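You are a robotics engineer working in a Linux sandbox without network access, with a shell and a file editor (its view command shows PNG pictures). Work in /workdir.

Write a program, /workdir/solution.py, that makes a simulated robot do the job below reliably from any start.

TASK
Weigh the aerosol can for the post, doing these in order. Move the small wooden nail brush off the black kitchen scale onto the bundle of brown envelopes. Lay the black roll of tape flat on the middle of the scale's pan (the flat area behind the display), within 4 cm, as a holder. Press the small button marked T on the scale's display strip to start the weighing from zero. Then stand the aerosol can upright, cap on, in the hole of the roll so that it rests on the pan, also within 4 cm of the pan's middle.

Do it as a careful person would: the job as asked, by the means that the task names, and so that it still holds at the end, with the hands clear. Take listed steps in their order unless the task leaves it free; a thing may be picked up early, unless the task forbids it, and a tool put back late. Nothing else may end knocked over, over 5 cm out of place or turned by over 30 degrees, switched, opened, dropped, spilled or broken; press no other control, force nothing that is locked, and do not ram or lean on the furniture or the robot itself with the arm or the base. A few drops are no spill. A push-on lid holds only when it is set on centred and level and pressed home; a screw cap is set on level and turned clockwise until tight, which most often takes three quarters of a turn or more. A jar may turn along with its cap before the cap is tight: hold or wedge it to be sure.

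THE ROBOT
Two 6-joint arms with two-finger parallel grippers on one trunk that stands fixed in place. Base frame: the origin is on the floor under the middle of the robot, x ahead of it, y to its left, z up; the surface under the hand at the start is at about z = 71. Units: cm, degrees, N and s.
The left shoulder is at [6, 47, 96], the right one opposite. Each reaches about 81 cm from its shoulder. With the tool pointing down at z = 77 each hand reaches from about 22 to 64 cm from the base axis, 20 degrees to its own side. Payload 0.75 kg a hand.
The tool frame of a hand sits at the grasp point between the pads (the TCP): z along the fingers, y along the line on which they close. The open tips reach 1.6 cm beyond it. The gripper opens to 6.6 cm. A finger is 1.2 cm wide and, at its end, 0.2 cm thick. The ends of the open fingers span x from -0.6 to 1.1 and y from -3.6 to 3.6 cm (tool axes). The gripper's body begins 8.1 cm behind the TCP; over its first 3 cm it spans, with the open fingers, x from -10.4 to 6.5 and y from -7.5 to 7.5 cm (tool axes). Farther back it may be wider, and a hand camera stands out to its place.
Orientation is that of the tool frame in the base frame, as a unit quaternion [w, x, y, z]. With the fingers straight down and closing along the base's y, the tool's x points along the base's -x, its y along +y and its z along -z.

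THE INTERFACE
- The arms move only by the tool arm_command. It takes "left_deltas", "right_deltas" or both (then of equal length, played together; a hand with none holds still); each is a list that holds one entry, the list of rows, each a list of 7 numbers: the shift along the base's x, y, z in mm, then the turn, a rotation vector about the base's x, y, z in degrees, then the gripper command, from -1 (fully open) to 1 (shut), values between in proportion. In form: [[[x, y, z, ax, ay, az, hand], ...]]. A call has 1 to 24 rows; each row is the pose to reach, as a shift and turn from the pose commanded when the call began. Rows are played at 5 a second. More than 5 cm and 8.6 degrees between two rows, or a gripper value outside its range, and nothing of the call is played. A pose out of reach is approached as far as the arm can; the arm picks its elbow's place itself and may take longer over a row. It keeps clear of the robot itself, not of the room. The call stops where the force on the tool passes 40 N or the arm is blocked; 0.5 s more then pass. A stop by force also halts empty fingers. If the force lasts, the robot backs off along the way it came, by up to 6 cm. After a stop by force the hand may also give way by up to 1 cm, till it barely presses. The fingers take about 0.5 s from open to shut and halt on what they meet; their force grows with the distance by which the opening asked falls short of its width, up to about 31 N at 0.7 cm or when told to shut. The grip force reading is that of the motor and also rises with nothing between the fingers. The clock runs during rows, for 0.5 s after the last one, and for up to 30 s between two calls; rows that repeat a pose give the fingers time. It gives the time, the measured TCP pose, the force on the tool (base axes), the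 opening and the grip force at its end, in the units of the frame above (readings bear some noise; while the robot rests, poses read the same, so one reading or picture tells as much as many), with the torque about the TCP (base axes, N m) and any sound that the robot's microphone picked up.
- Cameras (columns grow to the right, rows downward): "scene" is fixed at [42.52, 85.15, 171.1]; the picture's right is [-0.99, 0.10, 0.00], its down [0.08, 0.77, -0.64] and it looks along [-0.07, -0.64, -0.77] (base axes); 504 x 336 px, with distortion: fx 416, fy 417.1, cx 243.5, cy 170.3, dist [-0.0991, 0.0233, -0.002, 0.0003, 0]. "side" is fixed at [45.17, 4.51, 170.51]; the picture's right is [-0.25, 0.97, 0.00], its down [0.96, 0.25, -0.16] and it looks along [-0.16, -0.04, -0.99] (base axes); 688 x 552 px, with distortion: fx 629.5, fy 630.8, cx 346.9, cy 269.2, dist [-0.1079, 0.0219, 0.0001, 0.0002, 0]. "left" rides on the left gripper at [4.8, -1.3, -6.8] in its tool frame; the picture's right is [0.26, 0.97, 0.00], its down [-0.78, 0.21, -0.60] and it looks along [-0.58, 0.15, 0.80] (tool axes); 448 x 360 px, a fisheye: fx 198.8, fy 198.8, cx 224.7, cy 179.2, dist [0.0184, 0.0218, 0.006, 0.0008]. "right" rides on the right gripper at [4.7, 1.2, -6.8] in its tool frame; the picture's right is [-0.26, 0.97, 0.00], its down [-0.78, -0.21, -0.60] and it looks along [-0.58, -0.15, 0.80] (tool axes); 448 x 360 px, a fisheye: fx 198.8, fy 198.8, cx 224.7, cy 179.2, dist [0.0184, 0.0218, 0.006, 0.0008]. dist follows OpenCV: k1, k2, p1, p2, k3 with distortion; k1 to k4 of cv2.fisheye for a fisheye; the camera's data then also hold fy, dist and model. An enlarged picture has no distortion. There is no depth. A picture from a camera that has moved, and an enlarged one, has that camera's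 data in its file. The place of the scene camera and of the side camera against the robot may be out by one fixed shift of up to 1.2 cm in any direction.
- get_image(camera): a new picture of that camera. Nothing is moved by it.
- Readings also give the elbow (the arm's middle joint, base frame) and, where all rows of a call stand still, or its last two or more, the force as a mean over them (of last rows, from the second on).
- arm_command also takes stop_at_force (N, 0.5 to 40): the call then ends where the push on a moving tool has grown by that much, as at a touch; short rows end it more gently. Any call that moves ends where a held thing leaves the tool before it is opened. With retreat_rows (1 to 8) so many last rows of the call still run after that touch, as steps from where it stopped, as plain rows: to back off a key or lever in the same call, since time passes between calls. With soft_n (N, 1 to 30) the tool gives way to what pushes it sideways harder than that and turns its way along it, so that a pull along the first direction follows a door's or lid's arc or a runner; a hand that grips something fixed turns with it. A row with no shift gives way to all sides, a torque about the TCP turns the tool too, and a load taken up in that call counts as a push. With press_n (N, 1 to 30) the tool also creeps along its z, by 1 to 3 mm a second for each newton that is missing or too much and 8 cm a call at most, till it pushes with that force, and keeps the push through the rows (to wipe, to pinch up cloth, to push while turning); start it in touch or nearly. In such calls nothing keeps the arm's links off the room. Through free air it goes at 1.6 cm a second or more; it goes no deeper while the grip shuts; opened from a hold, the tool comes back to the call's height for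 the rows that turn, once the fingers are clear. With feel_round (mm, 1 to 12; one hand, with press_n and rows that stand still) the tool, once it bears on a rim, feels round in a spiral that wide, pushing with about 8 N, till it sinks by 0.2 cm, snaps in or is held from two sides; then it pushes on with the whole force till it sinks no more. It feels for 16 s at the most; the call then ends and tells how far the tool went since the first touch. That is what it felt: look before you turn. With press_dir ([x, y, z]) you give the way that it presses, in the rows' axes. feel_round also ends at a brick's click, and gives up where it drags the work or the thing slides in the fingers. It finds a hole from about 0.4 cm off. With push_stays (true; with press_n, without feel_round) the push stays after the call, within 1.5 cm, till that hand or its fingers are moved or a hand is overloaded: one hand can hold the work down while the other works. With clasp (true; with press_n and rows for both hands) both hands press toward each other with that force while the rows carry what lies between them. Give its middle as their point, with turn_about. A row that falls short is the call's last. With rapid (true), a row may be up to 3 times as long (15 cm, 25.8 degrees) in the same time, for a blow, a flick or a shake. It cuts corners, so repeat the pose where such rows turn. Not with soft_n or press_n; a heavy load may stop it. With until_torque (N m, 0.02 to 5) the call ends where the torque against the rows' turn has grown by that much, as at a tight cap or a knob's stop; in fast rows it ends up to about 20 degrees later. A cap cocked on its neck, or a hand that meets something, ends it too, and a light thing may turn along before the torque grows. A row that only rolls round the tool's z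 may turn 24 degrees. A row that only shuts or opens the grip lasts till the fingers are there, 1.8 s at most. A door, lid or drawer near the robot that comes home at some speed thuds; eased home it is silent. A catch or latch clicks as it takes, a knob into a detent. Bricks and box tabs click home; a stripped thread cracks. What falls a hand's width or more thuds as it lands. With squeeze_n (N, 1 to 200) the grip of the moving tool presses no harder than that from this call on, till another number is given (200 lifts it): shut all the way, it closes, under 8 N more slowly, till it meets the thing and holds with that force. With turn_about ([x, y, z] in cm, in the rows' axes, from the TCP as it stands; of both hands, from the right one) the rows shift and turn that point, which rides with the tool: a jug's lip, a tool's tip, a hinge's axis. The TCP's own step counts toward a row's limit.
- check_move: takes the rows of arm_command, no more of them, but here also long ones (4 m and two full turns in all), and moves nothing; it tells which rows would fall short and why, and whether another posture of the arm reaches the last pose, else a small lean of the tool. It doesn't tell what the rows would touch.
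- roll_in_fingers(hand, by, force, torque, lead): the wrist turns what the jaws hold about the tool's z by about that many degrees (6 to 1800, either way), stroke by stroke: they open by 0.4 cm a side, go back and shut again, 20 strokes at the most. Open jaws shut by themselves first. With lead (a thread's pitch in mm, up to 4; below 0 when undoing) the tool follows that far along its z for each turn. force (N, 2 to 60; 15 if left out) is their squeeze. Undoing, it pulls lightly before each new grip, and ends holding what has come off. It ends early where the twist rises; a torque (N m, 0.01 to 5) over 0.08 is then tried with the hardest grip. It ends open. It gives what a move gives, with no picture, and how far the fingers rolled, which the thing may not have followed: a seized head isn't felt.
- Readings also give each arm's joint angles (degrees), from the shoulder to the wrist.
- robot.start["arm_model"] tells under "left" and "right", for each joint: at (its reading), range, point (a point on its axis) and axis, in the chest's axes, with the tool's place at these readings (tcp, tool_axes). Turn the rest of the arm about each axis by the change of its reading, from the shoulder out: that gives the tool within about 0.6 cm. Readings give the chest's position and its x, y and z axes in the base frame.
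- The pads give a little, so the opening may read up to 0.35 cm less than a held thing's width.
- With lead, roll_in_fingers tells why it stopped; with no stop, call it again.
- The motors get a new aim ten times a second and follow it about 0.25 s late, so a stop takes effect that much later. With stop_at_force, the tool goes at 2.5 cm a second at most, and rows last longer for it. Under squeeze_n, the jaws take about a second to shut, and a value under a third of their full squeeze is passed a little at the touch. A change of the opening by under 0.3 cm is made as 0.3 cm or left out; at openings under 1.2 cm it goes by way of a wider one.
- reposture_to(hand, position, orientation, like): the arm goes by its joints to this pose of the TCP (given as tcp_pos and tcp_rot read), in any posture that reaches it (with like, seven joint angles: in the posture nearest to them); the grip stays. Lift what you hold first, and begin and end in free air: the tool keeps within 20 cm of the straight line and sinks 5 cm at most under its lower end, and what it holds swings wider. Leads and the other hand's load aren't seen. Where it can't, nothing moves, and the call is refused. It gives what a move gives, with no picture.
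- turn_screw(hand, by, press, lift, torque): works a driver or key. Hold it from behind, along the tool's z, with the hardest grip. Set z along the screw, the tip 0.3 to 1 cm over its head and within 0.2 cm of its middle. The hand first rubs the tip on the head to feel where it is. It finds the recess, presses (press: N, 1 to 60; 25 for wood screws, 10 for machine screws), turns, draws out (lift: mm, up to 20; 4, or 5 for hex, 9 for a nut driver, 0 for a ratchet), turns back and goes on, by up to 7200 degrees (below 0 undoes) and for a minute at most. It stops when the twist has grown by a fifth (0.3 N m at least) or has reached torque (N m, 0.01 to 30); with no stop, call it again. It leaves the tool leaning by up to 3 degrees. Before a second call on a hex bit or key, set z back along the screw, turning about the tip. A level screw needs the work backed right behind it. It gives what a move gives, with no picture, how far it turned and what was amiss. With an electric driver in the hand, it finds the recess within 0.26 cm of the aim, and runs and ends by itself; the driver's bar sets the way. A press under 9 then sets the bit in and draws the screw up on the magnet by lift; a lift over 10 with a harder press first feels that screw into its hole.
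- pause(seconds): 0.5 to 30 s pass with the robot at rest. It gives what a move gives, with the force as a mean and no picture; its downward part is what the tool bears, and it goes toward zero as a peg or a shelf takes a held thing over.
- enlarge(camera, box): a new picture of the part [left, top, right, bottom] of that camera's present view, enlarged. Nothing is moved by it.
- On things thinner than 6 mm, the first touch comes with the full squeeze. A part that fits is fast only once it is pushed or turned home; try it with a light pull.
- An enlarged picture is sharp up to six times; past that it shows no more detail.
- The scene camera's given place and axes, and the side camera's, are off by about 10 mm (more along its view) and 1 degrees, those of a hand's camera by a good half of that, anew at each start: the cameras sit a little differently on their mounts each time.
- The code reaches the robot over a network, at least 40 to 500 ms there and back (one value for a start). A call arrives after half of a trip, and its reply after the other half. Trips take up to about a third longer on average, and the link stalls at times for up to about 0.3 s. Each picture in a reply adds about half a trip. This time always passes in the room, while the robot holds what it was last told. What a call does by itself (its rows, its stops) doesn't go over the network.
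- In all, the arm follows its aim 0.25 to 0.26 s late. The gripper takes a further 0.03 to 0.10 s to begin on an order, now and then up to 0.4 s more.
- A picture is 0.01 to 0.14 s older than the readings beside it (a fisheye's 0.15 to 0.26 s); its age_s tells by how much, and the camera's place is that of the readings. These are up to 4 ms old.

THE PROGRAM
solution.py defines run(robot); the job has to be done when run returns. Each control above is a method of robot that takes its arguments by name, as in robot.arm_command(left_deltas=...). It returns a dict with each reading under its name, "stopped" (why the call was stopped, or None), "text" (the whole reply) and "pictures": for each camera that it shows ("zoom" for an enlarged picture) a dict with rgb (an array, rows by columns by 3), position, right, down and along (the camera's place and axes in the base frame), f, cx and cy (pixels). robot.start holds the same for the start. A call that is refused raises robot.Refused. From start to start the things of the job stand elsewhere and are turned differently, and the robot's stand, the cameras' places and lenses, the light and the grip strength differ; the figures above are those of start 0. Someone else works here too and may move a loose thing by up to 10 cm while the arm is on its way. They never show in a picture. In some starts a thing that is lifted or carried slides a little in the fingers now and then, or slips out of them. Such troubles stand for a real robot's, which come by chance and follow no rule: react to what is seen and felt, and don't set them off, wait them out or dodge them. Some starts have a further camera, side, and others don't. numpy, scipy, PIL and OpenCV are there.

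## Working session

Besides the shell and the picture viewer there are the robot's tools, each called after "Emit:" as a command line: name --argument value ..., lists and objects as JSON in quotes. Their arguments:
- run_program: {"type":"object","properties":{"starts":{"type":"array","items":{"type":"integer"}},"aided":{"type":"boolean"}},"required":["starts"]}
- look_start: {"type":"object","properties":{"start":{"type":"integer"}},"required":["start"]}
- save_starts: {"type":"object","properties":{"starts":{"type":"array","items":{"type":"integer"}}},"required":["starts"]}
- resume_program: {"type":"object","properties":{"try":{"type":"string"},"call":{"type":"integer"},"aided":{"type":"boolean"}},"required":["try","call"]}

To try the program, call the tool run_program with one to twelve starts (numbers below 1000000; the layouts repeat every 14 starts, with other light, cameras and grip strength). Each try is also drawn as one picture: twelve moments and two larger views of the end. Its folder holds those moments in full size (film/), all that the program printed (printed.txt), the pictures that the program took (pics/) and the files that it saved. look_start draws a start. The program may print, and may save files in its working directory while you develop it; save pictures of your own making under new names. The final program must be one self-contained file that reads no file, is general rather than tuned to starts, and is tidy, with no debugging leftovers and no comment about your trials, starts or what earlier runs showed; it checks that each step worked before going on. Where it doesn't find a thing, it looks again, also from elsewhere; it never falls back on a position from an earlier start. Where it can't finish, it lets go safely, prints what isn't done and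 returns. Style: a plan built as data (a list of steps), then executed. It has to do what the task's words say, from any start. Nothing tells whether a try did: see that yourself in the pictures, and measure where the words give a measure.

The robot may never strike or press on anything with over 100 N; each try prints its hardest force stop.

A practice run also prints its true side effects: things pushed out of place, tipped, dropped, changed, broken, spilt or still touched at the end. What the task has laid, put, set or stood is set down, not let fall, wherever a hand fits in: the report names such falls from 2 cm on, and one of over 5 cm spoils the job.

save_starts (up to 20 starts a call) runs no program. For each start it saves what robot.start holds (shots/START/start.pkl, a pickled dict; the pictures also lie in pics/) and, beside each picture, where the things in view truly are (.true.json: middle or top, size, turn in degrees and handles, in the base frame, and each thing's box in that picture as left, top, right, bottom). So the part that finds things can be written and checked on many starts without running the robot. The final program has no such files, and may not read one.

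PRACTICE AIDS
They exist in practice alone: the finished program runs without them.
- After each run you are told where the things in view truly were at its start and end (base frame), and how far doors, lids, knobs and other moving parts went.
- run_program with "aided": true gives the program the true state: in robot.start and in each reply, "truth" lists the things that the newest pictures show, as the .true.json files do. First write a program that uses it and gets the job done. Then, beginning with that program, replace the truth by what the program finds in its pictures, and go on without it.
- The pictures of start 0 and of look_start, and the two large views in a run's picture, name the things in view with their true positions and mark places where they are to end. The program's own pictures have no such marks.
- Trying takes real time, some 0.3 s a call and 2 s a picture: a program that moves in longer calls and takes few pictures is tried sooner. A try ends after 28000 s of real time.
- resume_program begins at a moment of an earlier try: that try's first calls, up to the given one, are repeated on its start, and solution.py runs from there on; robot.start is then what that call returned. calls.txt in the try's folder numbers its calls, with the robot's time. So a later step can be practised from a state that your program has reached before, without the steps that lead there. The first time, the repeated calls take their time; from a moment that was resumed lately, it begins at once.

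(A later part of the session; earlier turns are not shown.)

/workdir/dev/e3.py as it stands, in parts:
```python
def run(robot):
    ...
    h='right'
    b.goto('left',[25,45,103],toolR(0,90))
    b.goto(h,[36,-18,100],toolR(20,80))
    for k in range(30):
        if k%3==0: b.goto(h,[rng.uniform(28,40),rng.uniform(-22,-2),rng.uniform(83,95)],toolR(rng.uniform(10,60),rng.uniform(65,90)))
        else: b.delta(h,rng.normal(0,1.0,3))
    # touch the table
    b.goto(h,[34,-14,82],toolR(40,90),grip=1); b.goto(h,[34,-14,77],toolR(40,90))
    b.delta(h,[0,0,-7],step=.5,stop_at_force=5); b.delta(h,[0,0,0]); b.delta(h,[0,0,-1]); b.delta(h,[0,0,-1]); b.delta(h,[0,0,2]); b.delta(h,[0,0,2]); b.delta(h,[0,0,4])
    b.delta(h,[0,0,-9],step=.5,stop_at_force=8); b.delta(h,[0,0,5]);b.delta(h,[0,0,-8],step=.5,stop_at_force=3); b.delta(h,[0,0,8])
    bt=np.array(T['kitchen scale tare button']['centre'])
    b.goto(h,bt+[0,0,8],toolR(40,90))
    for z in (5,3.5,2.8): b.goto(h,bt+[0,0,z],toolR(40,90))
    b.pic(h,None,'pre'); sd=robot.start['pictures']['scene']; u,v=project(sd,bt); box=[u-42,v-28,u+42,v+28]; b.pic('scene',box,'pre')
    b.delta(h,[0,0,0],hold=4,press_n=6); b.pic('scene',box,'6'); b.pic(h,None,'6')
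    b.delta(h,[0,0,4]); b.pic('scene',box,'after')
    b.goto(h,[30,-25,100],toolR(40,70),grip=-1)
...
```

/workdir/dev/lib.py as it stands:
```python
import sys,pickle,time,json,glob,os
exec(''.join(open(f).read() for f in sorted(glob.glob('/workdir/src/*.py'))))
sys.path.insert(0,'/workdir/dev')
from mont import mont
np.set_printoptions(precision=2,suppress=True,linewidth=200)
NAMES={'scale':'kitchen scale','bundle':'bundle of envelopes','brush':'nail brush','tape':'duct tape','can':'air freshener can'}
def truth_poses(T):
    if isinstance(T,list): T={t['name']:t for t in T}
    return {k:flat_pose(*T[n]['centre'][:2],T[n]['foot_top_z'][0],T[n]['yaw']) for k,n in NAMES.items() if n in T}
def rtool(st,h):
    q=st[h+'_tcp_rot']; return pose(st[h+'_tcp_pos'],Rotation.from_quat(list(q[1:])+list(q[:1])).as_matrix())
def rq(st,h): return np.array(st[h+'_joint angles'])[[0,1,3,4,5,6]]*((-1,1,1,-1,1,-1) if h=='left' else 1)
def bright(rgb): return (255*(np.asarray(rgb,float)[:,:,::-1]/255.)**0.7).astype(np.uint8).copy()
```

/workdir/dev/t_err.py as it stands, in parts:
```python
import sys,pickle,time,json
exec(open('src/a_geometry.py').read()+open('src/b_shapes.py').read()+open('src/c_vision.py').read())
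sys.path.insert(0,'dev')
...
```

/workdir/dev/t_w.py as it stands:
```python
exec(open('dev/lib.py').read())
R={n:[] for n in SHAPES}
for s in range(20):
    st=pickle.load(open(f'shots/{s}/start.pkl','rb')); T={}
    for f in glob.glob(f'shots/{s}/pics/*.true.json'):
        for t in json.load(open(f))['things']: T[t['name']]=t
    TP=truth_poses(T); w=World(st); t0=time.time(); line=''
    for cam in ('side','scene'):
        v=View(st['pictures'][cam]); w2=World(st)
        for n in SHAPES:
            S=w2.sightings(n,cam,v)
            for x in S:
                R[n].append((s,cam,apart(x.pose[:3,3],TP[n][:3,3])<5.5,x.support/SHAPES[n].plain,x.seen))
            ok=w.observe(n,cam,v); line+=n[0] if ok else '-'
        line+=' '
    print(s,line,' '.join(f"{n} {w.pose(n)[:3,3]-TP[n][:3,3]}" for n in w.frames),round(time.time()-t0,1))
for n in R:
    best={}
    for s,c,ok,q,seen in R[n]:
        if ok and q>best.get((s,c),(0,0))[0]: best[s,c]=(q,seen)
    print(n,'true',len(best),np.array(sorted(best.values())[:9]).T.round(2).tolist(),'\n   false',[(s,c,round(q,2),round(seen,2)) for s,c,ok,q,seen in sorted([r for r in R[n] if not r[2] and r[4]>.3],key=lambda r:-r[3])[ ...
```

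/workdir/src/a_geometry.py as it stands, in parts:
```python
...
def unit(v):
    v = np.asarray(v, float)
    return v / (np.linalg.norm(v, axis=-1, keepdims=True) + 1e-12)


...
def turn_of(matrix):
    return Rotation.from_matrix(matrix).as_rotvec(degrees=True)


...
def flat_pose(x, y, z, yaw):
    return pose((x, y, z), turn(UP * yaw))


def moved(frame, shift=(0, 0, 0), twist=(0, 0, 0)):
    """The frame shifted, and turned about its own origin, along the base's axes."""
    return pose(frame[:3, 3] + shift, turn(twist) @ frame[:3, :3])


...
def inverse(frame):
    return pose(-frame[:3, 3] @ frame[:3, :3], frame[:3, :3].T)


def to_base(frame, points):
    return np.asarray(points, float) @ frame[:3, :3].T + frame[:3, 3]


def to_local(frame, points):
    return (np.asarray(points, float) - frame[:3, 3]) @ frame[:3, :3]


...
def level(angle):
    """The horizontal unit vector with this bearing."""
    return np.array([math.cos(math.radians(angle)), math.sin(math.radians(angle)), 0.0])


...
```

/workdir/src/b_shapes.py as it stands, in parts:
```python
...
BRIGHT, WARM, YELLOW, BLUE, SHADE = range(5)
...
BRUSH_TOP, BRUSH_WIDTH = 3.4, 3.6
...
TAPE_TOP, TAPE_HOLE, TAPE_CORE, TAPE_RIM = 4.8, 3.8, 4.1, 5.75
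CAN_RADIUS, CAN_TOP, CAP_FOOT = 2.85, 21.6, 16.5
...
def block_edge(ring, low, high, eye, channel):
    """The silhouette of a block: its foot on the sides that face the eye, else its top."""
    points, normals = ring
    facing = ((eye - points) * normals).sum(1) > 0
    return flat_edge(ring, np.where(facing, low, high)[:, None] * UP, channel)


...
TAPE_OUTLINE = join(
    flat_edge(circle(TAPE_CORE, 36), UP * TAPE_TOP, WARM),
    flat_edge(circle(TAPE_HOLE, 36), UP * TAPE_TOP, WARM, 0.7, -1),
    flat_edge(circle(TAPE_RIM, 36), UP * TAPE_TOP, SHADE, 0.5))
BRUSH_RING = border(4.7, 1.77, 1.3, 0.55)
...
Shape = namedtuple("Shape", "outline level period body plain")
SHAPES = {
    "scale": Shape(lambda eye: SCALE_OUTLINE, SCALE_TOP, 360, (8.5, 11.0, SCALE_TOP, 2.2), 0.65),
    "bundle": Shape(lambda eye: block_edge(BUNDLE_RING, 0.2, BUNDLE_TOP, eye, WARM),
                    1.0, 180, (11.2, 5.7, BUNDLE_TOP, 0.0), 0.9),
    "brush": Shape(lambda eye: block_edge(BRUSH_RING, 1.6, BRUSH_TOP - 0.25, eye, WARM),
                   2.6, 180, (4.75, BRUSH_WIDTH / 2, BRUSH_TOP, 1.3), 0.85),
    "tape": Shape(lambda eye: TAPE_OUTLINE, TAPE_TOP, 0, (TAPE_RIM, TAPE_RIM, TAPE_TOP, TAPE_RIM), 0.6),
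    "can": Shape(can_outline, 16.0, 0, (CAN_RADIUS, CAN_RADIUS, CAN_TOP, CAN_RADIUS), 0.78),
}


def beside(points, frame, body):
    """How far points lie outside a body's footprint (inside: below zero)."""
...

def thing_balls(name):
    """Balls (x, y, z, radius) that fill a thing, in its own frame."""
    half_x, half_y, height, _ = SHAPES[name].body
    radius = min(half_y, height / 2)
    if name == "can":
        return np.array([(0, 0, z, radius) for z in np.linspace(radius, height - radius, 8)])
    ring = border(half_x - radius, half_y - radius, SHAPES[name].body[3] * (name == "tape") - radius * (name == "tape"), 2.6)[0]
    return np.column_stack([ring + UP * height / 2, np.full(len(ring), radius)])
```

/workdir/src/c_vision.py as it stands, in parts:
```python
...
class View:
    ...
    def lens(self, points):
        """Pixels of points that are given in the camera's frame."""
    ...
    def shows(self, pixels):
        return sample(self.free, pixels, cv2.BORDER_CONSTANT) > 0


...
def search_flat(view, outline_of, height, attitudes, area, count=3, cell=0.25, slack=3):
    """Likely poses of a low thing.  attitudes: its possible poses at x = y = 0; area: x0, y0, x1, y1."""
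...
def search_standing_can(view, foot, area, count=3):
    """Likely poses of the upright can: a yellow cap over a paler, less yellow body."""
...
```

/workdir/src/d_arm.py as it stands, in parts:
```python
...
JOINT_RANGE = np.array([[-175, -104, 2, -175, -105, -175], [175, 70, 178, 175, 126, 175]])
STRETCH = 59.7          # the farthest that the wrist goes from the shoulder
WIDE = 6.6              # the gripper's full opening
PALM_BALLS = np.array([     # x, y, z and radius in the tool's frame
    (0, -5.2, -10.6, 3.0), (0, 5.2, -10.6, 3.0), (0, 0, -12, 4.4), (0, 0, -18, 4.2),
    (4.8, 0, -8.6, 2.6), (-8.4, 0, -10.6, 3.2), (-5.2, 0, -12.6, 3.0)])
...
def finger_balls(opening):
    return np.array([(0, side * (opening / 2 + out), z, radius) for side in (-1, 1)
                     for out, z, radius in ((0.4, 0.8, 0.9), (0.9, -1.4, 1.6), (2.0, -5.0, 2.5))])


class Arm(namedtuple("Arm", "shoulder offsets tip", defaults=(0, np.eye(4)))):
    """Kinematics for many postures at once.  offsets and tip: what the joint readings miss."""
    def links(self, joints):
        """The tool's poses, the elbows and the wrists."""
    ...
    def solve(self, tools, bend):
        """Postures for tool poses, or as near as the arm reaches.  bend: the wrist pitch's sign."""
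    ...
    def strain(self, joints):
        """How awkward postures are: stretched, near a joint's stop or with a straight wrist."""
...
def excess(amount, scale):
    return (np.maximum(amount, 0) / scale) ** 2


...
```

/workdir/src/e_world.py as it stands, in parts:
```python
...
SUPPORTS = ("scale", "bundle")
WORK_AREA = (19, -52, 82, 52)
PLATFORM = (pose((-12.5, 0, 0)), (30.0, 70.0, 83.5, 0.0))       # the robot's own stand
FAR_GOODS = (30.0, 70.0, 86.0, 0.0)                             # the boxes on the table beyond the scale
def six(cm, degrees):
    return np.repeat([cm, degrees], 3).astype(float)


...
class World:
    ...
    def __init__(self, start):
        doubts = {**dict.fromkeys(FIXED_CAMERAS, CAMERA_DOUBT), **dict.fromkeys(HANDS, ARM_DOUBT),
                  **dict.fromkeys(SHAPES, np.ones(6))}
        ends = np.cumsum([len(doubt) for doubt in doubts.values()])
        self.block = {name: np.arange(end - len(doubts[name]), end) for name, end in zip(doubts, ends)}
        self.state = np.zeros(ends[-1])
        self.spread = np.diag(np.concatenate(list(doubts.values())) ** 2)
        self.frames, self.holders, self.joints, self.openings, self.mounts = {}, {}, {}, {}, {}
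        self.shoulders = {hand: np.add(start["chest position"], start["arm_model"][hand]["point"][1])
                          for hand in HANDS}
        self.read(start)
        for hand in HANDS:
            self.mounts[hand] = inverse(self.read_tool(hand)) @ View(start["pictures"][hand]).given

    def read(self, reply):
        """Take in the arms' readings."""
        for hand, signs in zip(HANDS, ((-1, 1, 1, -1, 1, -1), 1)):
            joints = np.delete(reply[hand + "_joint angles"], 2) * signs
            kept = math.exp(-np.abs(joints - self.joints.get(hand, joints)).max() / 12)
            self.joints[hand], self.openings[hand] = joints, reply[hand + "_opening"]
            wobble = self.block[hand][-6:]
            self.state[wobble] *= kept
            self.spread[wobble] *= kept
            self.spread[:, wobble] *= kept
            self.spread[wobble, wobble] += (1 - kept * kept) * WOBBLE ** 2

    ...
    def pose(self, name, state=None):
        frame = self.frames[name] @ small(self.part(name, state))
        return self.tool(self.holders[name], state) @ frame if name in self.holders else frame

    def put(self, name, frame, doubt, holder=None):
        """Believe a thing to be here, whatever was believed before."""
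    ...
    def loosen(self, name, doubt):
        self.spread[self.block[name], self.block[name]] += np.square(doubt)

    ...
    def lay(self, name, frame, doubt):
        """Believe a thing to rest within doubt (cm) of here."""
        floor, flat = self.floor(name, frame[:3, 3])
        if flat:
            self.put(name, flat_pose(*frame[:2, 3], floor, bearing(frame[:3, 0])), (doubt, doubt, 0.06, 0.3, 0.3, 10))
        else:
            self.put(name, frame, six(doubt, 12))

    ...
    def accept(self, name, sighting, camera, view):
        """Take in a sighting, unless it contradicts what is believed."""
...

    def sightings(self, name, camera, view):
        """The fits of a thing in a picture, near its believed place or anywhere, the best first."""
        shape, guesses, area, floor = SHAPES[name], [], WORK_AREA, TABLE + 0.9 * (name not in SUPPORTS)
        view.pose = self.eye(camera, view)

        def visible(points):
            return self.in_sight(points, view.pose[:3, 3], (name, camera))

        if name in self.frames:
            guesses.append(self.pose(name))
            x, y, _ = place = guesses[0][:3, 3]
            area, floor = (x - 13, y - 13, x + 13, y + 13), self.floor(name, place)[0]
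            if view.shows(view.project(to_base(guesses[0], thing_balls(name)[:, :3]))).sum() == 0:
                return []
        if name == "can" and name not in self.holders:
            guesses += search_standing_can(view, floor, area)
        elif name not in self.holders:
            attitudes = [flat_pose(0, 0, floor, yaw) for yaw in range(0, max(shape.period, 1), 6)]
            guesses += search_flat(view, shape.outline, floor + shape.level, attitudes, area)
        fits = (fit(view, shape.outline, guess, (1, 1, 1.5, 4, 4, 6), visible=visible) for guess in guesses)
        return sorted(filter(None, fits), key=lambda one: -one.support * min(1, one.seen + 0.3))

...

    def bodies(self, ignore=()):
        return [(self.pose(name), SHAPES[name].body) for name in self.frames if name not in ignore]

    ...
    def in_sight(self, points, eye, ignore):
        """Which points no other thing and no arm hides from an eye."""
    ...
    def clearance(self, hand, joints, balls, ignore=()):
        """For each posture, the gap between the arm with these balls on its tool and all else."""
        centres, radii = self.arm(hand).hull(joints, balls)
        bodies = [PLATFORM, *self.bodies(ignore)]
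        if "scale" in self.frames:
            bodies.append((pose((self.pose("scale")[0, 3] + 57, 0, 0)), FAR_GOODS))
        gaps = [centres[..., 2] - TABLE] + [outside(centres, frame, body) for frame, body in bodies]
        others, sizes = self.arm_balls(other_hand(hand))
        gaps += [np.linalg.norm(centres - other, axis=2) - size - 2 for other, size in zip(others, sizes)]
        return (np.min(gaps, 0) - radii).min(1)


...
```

View /workdir/view/a.png

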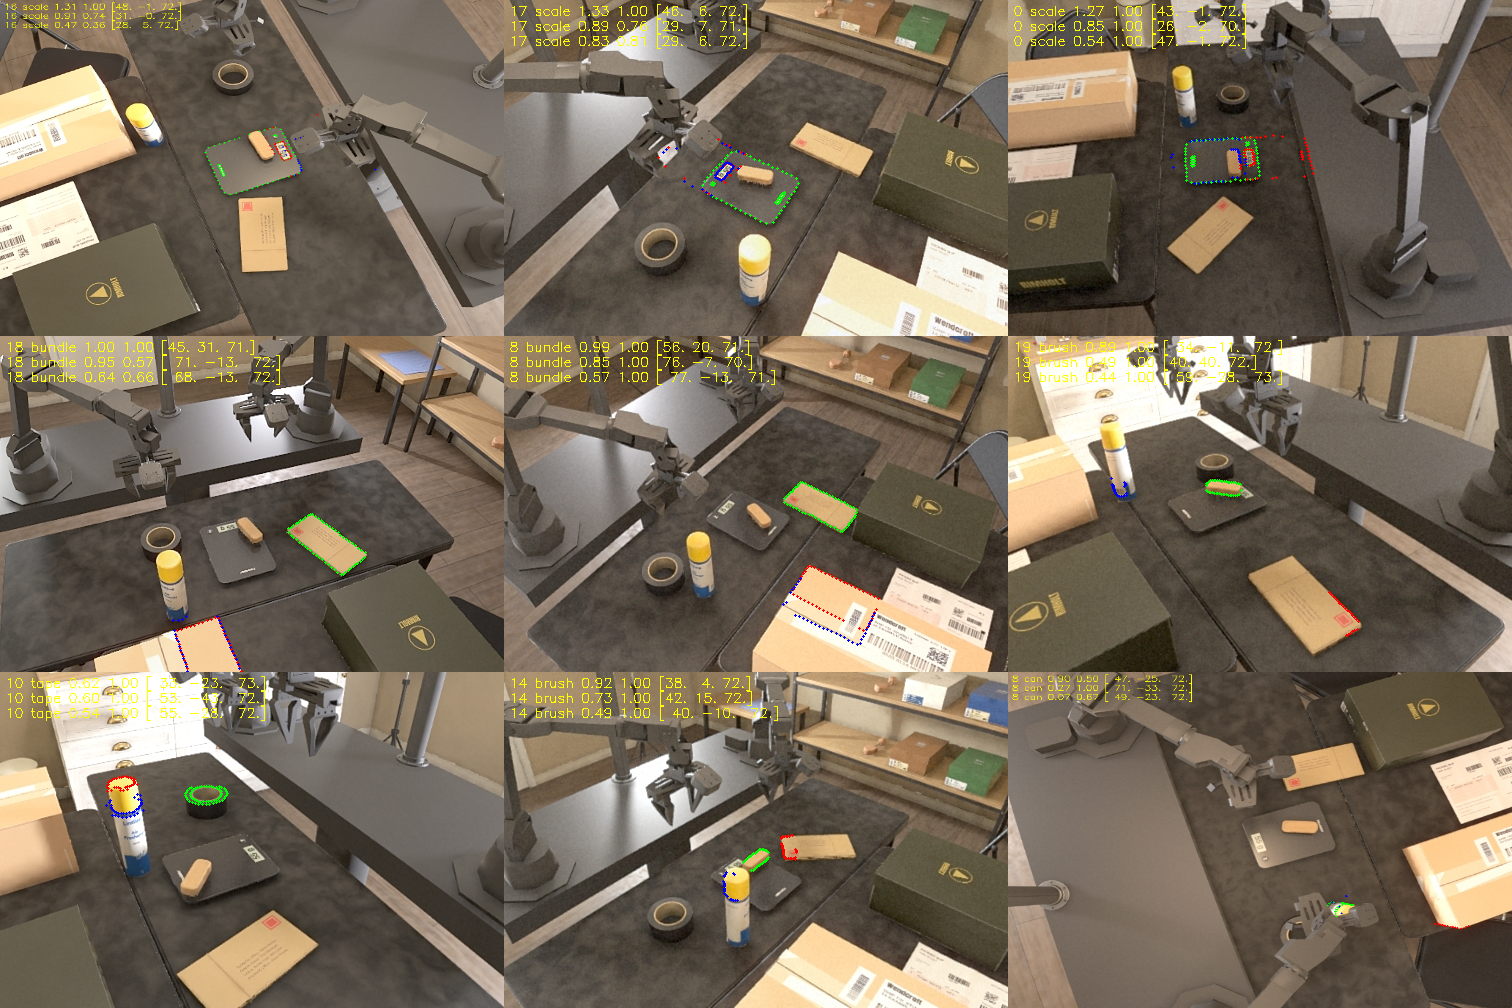

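```bash
cd /workdir; python3 - <<'E'
s=open('src/b_shapes.py').read()
a=s.index('    "brush": Shape'); b=s.index('}\n',a)
s=s[:a]+'''    "can": Shape(can_outline, 16.0, 0, (CAN_RADIUS, CAN_RADIUS, CAN_TOP, CAN_RADIUS), 0.78),
    "tape": Shape(lambda eye: TAPE_OUTLINE, TAPE_TOP, 0, (TAPE_RIM, TAPE_RIM, TAPE_TOP, TAPE_RIM), 0.6),
    "brush": Shape(lambda eye: block_edge(BRUSH_RING, 1.6, BRUSH_TOP - 0.25, eye, WARM),
                   2.6, 180, (4.75, BRUSH_WIDTH / 2, BRUSH_TOP, 1.3), 0.85),
'''+s[b:]
a=s.index('def thing_balls')
s=s[:a]+'''BALLS = {       # x, y, z and radius of balls that fill the things to be carried
    "brush": np.array([(x, 0, 1.7, 1.8) for x in np.linspace(-3.2, 3.2, 4)]),
    "tape": np.array([(*level(angle)[:2] * 4.0, 2.2, 2.3) for angle in range(0, 360, 36)]),
    "can": np.array([(0, 0, z, 3.0) for z in np.linspace(2.7, 18.8, 8)]),
}


'''
open('src/b_shapes.py','w').write(s)
s=open('src/e_world.py').read()
a=s.index('    def sightings('); b=s.index('    def bodies(')
s=s[:a]+'''    def showing(self, name, camera, view):
        """The share of a thing's outline that a picture ought to show, if it is where it is believed."""
        frame, eye = self.pose(name), self.eye(camera, view)
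        points = to_base(frame, SHAPES[name].outline(to_local(frame, eye[:3, 3])).points)
        return np.mean(view.shows(view.lens(to_local(eye, points))) & self.in_sight(points, eye[:3, 3], (name, camera)))

    def sightings(self, name, camera, view):
        """The fits of a thing in a picture, near its believed place or anywhere, the best first."""
        shape, guesses, area, floor = SHAPES[name], [], WORK_AREA, TABLE + 0.9 * (name not in SUPPORTS)
        view.pose = self.eye(camera, view)

        def visible(points):
            return self.in_sight(points, view.pose[:3, 3], (name, camera))

        if name in self.frames:
            guesses.append(self.pose(name))
            x, y, _ = place = guesses[0][:3, 3]
            area, floor = (x - 13, y - 13, x + 13, y + 13), self.floor(name, place)[0]
        if name == "can" and name not in self.holders:
            guesses += search_standing_can(view, floor, area)
        elif name not in self.holders:
            attitudes = [flat_pose(0, 0, floor, yaw) for yaw in range(0, max(shape.period, 1), 6)]
            guesses += search_flat(view, shape.outline, floor + shape.level, attitudes, area)
        fits = (fit(view, shape.outline, guess, (1, 1, 1.5, 4, 4, 6), visible=visible) for guess in guesses
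                if guess[0, 3] < self.far_edge() + 3 - shape.body[1])
        return sorted(filter(None, fits), key=lambda one: -one.support * min(1, one.seen + 0.3))

    def observe(self, name, camera, view):
        """Look for a thing in a picture: True if it is seen, False if it is missed, None if it is hidden."""
        showing = self.showing(name, camera, view) if name in self.frames else 1.0
        if showing < 0.3:
            return None
        for one in self.sightings(name, camera, view)[:2]:
            clearness = one.support / SHAPES[name].plain
            if name in self.frames and clearness > 0.55 and one.seen > 0.3 and self.accept(name, one, camera, view):
                return True
            if clearness > 0.7 and one.seen > 0.5 and showing > 0.45:
                if name in self.holders:
                    self.put(name, one.pose, six(1.5, 10), self.holders[name])
                else:
                    self.lay(name, one.pose, 5.0)
                self.accept(name, one, camera, view)
                return True
        return False if showing > 0.6 else None

    def far_edge(self):
        """Where the boxes on the far table begin."""
        return self.pose("scale")[0, 3] + 27 if "scale" in self.frames else WORK_AREA[2]

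'''+s[b:]
s=s.replace('''        bodies = [PLATFORM, *self.bodies(ignore)]
        if "scale" in self.frames:
            bodies.append((pose((self.pose("scale")[0, 3] + 57, 0, 0)), FAR_GOODS))
''','''        bodies = [PLATFORM, (pose((self.far_edge() + FAR_GOODS[0], 0, 0)), FAR_GOODS), *self.bodies(ignore)]
''')
open('src/e_world.py','w').write(s)
E
cat > src/f_hand.py <<'E'
# ---------------------------------------------------------------- moving one hand

PLAY = np.array([0.25, 1.05, 0.5, 0.4, 0.4, 0.4])      # how far a joint's aim leads it against friction
MARGIN = 3.0                                            # the gap to keep from things on the way


class Trouble(Exception):
    """A step did not go as planned."""


def dense(postures, step):
    """Postures along straight lines in joint space."""
    legs = [np.linspace(a, b, 2 + int(np.abs(b - a).max() / step))[1:] for a, b in zip(postures, postures[1:])]
    return np.vstack([postures[0], *legs])


def change(start, end):
    """The shift and the turn from one pose to another."""
    return end[:3, 3] - start[:3, 3], turn_of(end[:3, :3] @ start[:3, :3].T)


def backed(tools, distance):
    """Tool poses drawn back along the fingers."""
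    return tools @ pose((0, 0, -distance))


class Hand:
    """One arm.  Poses are where the tool truly is, as far as the world knows."""

    def __init__(self, robot, world, name):
        self.robot, self.world, self.name = robot, world, name
        self.slack, self.grip = np.zeros(6), -1.0

    @property
    def joints(self):
        return self.world.joints[self.name]

    @property
    def tool(self):
        return self.world.tool(self.name)

    @property
    def opening(self):
        return self.world.openings[self.name]

    @property
    def load(self):
        return next((thing for thing, holder in self.world.holders.items() if holder == self.name), None)

    def command(self, rows, **options):
        rows = [[*map(float, row), self.grip] for row in rows]
        reply = self.robot.arm_command(**{self.name + "_deltas": [rows]}, **options)
        self.world.read(reply)
        return reply

    def open_to(self, opening):
        self.grip = 1 - 2 * opening / WIDE
        self.command(np.zeros((2, 6)))

    def follow(self, postures, pace=3.5, touch=None):
        """Go through postures at pace (cm a row).  With touch (N), stop at a touch and tell so."""
        path = dense([self.joints, *postures], 0.5)
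        aims = [path[0] + self.slack]
        for posture, step in zip(path[1:], np.diff(path, axis=0)):
            self.slack = np.clip(self.slack + 20 * step, -PLAY, PLAY)
            aims.append(posture + self.slack)
        aims, arm = dense(aims, 0.5), Arm(self.world.shoulders[self.name])
        tools = arm.links(aims)[0]
        swing = Rotation.from_matrix(tools[1:, :3, :3] @ tools[:-1, :3, :3].transpose(0, 2, 1)).magnitude()
        effort = np.cumsum(np.r_[0, np.max([np.linalg.norm(np.diff(tools[:, :3, 3], axis=0), axis=1) / pace,
                                            np.degrees(swing) / 6.5, np.abs(np.diff(aims, axis=0)).max(1) / 9], 0)])
        marks = np.linspace(0, effort[-1], 2 + int(effort[-1]))
        tools = arm.links(np.column_stack([np.interp(marks, effort, column) for column in aims.T]))[0]
        for first in range(0, len(tools) - 1, 22):
            rows = [np.concatenate(change(tools[first], tool)) * six(10, 1) for tool in tools[first + 1:first + 23]]
            reply = self.command(rows + rows[-1:] * 2, **({"stop_at_force": touch} if touch else {}))
            if self.load:
                self.world.loosen(self.load, six(0.1, 1.0))
            if reply["stopped"]:
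                self.slack = np.zeros(6)
                if touch and "as much as was asked" in reply["stopped"]:
                    return True
                raise Trouble(f"the {self.name} hand was {reply['stopped']}")
        return False

    def glide(self, target, pace=2.0, touch=None):
        """Go straight to a pose."""
        start = self.tool
        shift, twist = change(start, target)
        shares = np.linspace(0, 1, 2 + int(np.linalg.norm(shift) / 2 + np.linalg.norm(twist) / 5))[1:]
        line = [moved(start, share * shift, share * twist) for share in shares]
        postures = self.world.arm(self.name).solve(line, np.sign(self.joints[4]))
        if np.abs(np.diff(np.vstack([self.joints, postures]), axis=0)).max() > 60:
            raise Trouble(f"the {self.name} wrist can't follow a straight line there")
        return self.follow(postures, pace, touch)

    def settle(self, target, tolerance, point=(0, 0, 0)):
        """Go straight to a pose, and on till this point of the tool is within tolerance of its place."""
        for _ in range(4):
            if np.linalg.norm(to_base(self.tool, point) - to_base(target, point)) < tolerance:
                return
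            self.glide(target)

    def balls(self):
        parts = [PALM_BALLS, finger_balls(self.opening)]
        if self.load:
            held = inverse(self.tool) @ self.world.pose(self.load)
            parts.append(np.column_stack([to_base(held, BALLS[self.load][:, :3]), BALLS[self.load][:, 3]]))
        return np.vstack(parts)

    def rate(self, tools, balls=PALM_BALLS, ignore=(), margin=MARGIN):
        """The better posture for each of these tool poses, and how awkward or cramped it is."""
        arm = self.world.arm(self.name)
        postures = np.array([arm.solve(tools, bend) for bend in (1, -1)])
        costs = np.array([arm.strain(joints) for joints in postures])
        postures, costs = postures[costs.argmin(0), np.arange(costs.shape[1])], costs.min(0)
        fair = costs < 100
        if fair.any():
            gaps = self.world.clearance(self.name, postures[fair], balls, (self.load, *ignore))
            costs[fair] += excess(margin - gaps, margin / 2.5) + 100 * (gaps < 0)
        return postures, costs

    def detours(self, goal):
        """Ways to a posture: straight, or lifted by more and more and drawn toward the shoulder."""
        arm, ends = self.world.arm(self.name), np.array([self.joints, goal])
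        tools = arm.links(ends)[0]
        yield ends
        for rise in (0, 2, 4, 7, 11, 16, 22):
            height = tools[:, 2, 3].max() + rise
            first, last = (arm.solve(moved(tool, UP * (height - tool[2, 3])), np.sign(end[4]))[0]
                           for tool, end in zip(tools, ends))
            yield np.array([ends[0], first, last, goal])
            if first[4] * last[4] > 0:
                middle = arm.tool((first + last) / 2)
                inward = unit((arm.shoulder - middle[:3, 3]) * (1, 1, 0))
                for pull in (-8, 0, 8, 15):
                    via = moved(middle, pull * inward + UP * (height - middle[2, 3]))
                    yield np.array([ends[0], first, arm.solve(via, np.sign(first[4]))[0], last, goal])

    def travel(self, goal):
        """Go to a posture by the shortest way that keeps clear of everything."""
        arm, balls, ranking = self.world.arm(self.name), self.balls(), []
        for way in self.detours(goal):
            path = dense(way, 2.5)
            steps = np.r_[0, np.linalg.norm(np.diff(arm.links(path)[0][:, :3, 3], axis=0), axis=1)]
            gaps = self.world.clearance(self.name, path, balls, (self.load,))
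            from_ends = np.minimum(np.cumsum(steps), steps.sum() - np.cumsum(steps))
            wanted = np.minimum(MARGIN / 2 if self.load else MARGIN, min(gaps[0], gaps[-1]) + 0.4 * from_ends)
            wanted = wanted + 4 * (np.abs(path[:, 4]) < 25) * (way[0, 4] * goal[4] < 0) * np.minimum(1, from_ends / 5)
            barred = (way < JOINT_RANGE[0]).any() or (way > JOINT_RANGE[1]).any()
            cost = steps.sum() + 0.05 * np.abs(np.diff(way, axis=0)).max(1).sum() + 1000 * barred
            ranking.append((cost + excess(wanted - gaps, 0.15).max(), (gaps - np.minimum(wanted, 0.5)).min(), way))
        _, room, way = min(ranking, key=lambda entry: entry[0])
        if room < -0.5:
            raise Trouble(f"the {self.name} hand has no clear way")
        ahead = []
        for start, end in zip(way, way[1:]):
            if start[4] * end[4] > 0:
                ahead.append(end)
                continue
            if ahead:
                self.follow(ahead)
            self.flip_wrist(end)
            ahead = []
        if ahead:
            self.follow(ahead, 2.5 if self.load else 3.5)

    def flip_wrist(self, posture):
        """Go by the joints to a posture whose wrist is bent the other way."""
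        tool = Arm(self.world.shoulders[self.name]).tool(posture)
        reply = self.robot.reposture_to(
            hand=self.name, position=tool[:3, 3].tolist(),
            orientation=np.roll(Rotation.from_matrix(tool[:3, :3]).as_quat(), 1).tolist(),
            like=np.insert(posture * JOINT_SIGNS[self.name], 2, 0).tolist())
        self.world.read(reply)
        self.slack = np.zeros(6)
        if reply["stopped"] or self.joints[4] * posture[4] < 0:
            raise Trouble(f"the {self.name} arm didn't change its posture")


E
python3 - <<'E'
s=open('/workdir/src/e_world.py').read()
s=s.replace('''        for hand, signs in zip(HANDS, ((-1, 1, 1, -1, 1, -1), 1)):
            joints = np.delete(reply[hand + "_joint angles"], 2) * signs''','''        for hand in HANDS:
            joints = np.delete(reply[hand + "_joint angles"], 2) * JOINT_SIGNS[hand]''')
open('/workdir/src/e_world.py','w').write(s)
s=open('/workdir/src/d_arm.py').read()
s=s.replace("STRETCH = 59.7",'JOINT_SIGNS = {"left": np.array([-1, 1, 1, -1, 1, -1]), "right": np.ones(6)}\nSTRETCH = 59.7')
open('/workdir/src/d_arm.py','w').write(s)
E
python3 dev/t_w.py | sed 's/np.float64//g' | tail -10; grep -n "stopped in row" -m2 -r runs/004_start2/calls.txt; python3 -c "
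import pickle
C=pickle.load(open('runs/004_start2/calls.pkl','rb')); print(C[35][2]['stopped']); print(C[58][2]['text'][:400], C[58][2]['t'],C[57][2]['t'])"
```

```text
scale true 40 [[0.73, 0.81, 0.87, 0.88, 0.91, 0.93, 0.93, 0.97, 0.97], [0.98, 1.0, 1.0, 1.0, 1.0, 1.0, 1.0, 1.0, 1.0]] 
   false [(16, 'side', (0.91), (0.74)), (17, 'scene', (0.89), (0.76)), (2, 'scene', (0.88), (0.79)), (8, 'scene', (0.86), (0.79)), (0, 'scene', (0.85), (1.0))]
bundle true 40 [[0.85, 0.88, 0.92, 0.94, 0.94, 0.95, 0.96, 0.96, 0.97], [1.0, 1.0, 0.6, 1.0, 1.0, 0.95, 1.0, 1.0, 0.84]] 
   false [(18, 'scene', (0.95), (0.57)), (1, 'side', (0.86), (0.43)), (8, 'scene', (0.85), (1.0)), (14, 'scene', (0.85), (1.0)), (10, 'side', (0.81), (0.4))]
can true 40 [[0.36, 0.49, 0.61, 0.82, 0.84, 0.9, 0.92, 0.94, 0.94], [0.82, 1.0, 1.0, 1.0, 1.0, 0.5, 1.0, 1.0, 1.0]] 
   false [(12, 'side', (0.43), (1.0)), (5, 'side', (0.3), (0.85)), (6, 'side', (0.28), (1.0)), (8, 'side', (0.27), (1.0)), (7, 'side', (0.27), (1.0))]
tape true 38 [[0.54, 0.62, 0.63, 0.68, 0.68, 0.69, 0.69, 0.76, 0.76], [1.0, 1.0, 1.0, 1.0, 1.0, 1.0, 1.0, 1.0, 1.0]] 
   false [(10, 'scene', (0.6), (1.0)), (10, 'scene', (0.54), (1.0)), (8, 'side', (0.5), (0.37)), (0, 'scene', (0.48), (1.0)), (4, 'scene', (0.47), (0.31))]
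brush true 39 [[0.65, 0.74, 0.81, 0.82, 0.88, 0.89, 0.92, 0.92, 0.98], [1.0, 1.0, 1.0, 1.0, 1.0, 1.0, 1.0, 1.0, 1.0]] 
   false [(7, 'scene', (0.95), (0.46)), (19, 'scene', (0.89), (1.0)), (10, 'side', (0.78), (0.59)), (14, 'scene', (0.73), (1.0)), (7, 'scene', (0.66), (1.0))]
stopped in row 10 (right hand): the force on the tool changed by as much as was asked; the commanded pose now lies on the row's line, as far along as the tool got
t: 79.9
left_tcp_pos: [25.05, 44.86, 103.78]
left_tcp_rot: [0.002, -0.001, 1.0, -0.008]
left_contact_force: [0.5, -0.3, -0.9]
left_torque: [0.04, 0.05, 0.01]
left_opening: 6.6
left_finger_force: 0.1
left_joint angles: [5.5, -32.1, 0.0, 123.7, 0.9, 88.2, 5.5]
left_elbow: [-4.92, 48.0, 124.61]
right_tcp_pos: [37.97, -17.98, 101.89]
right_tcp_rot: [0.565, -0.287, 0.742, 0.219]
right_contact_force: [2 79.9 77.4
```

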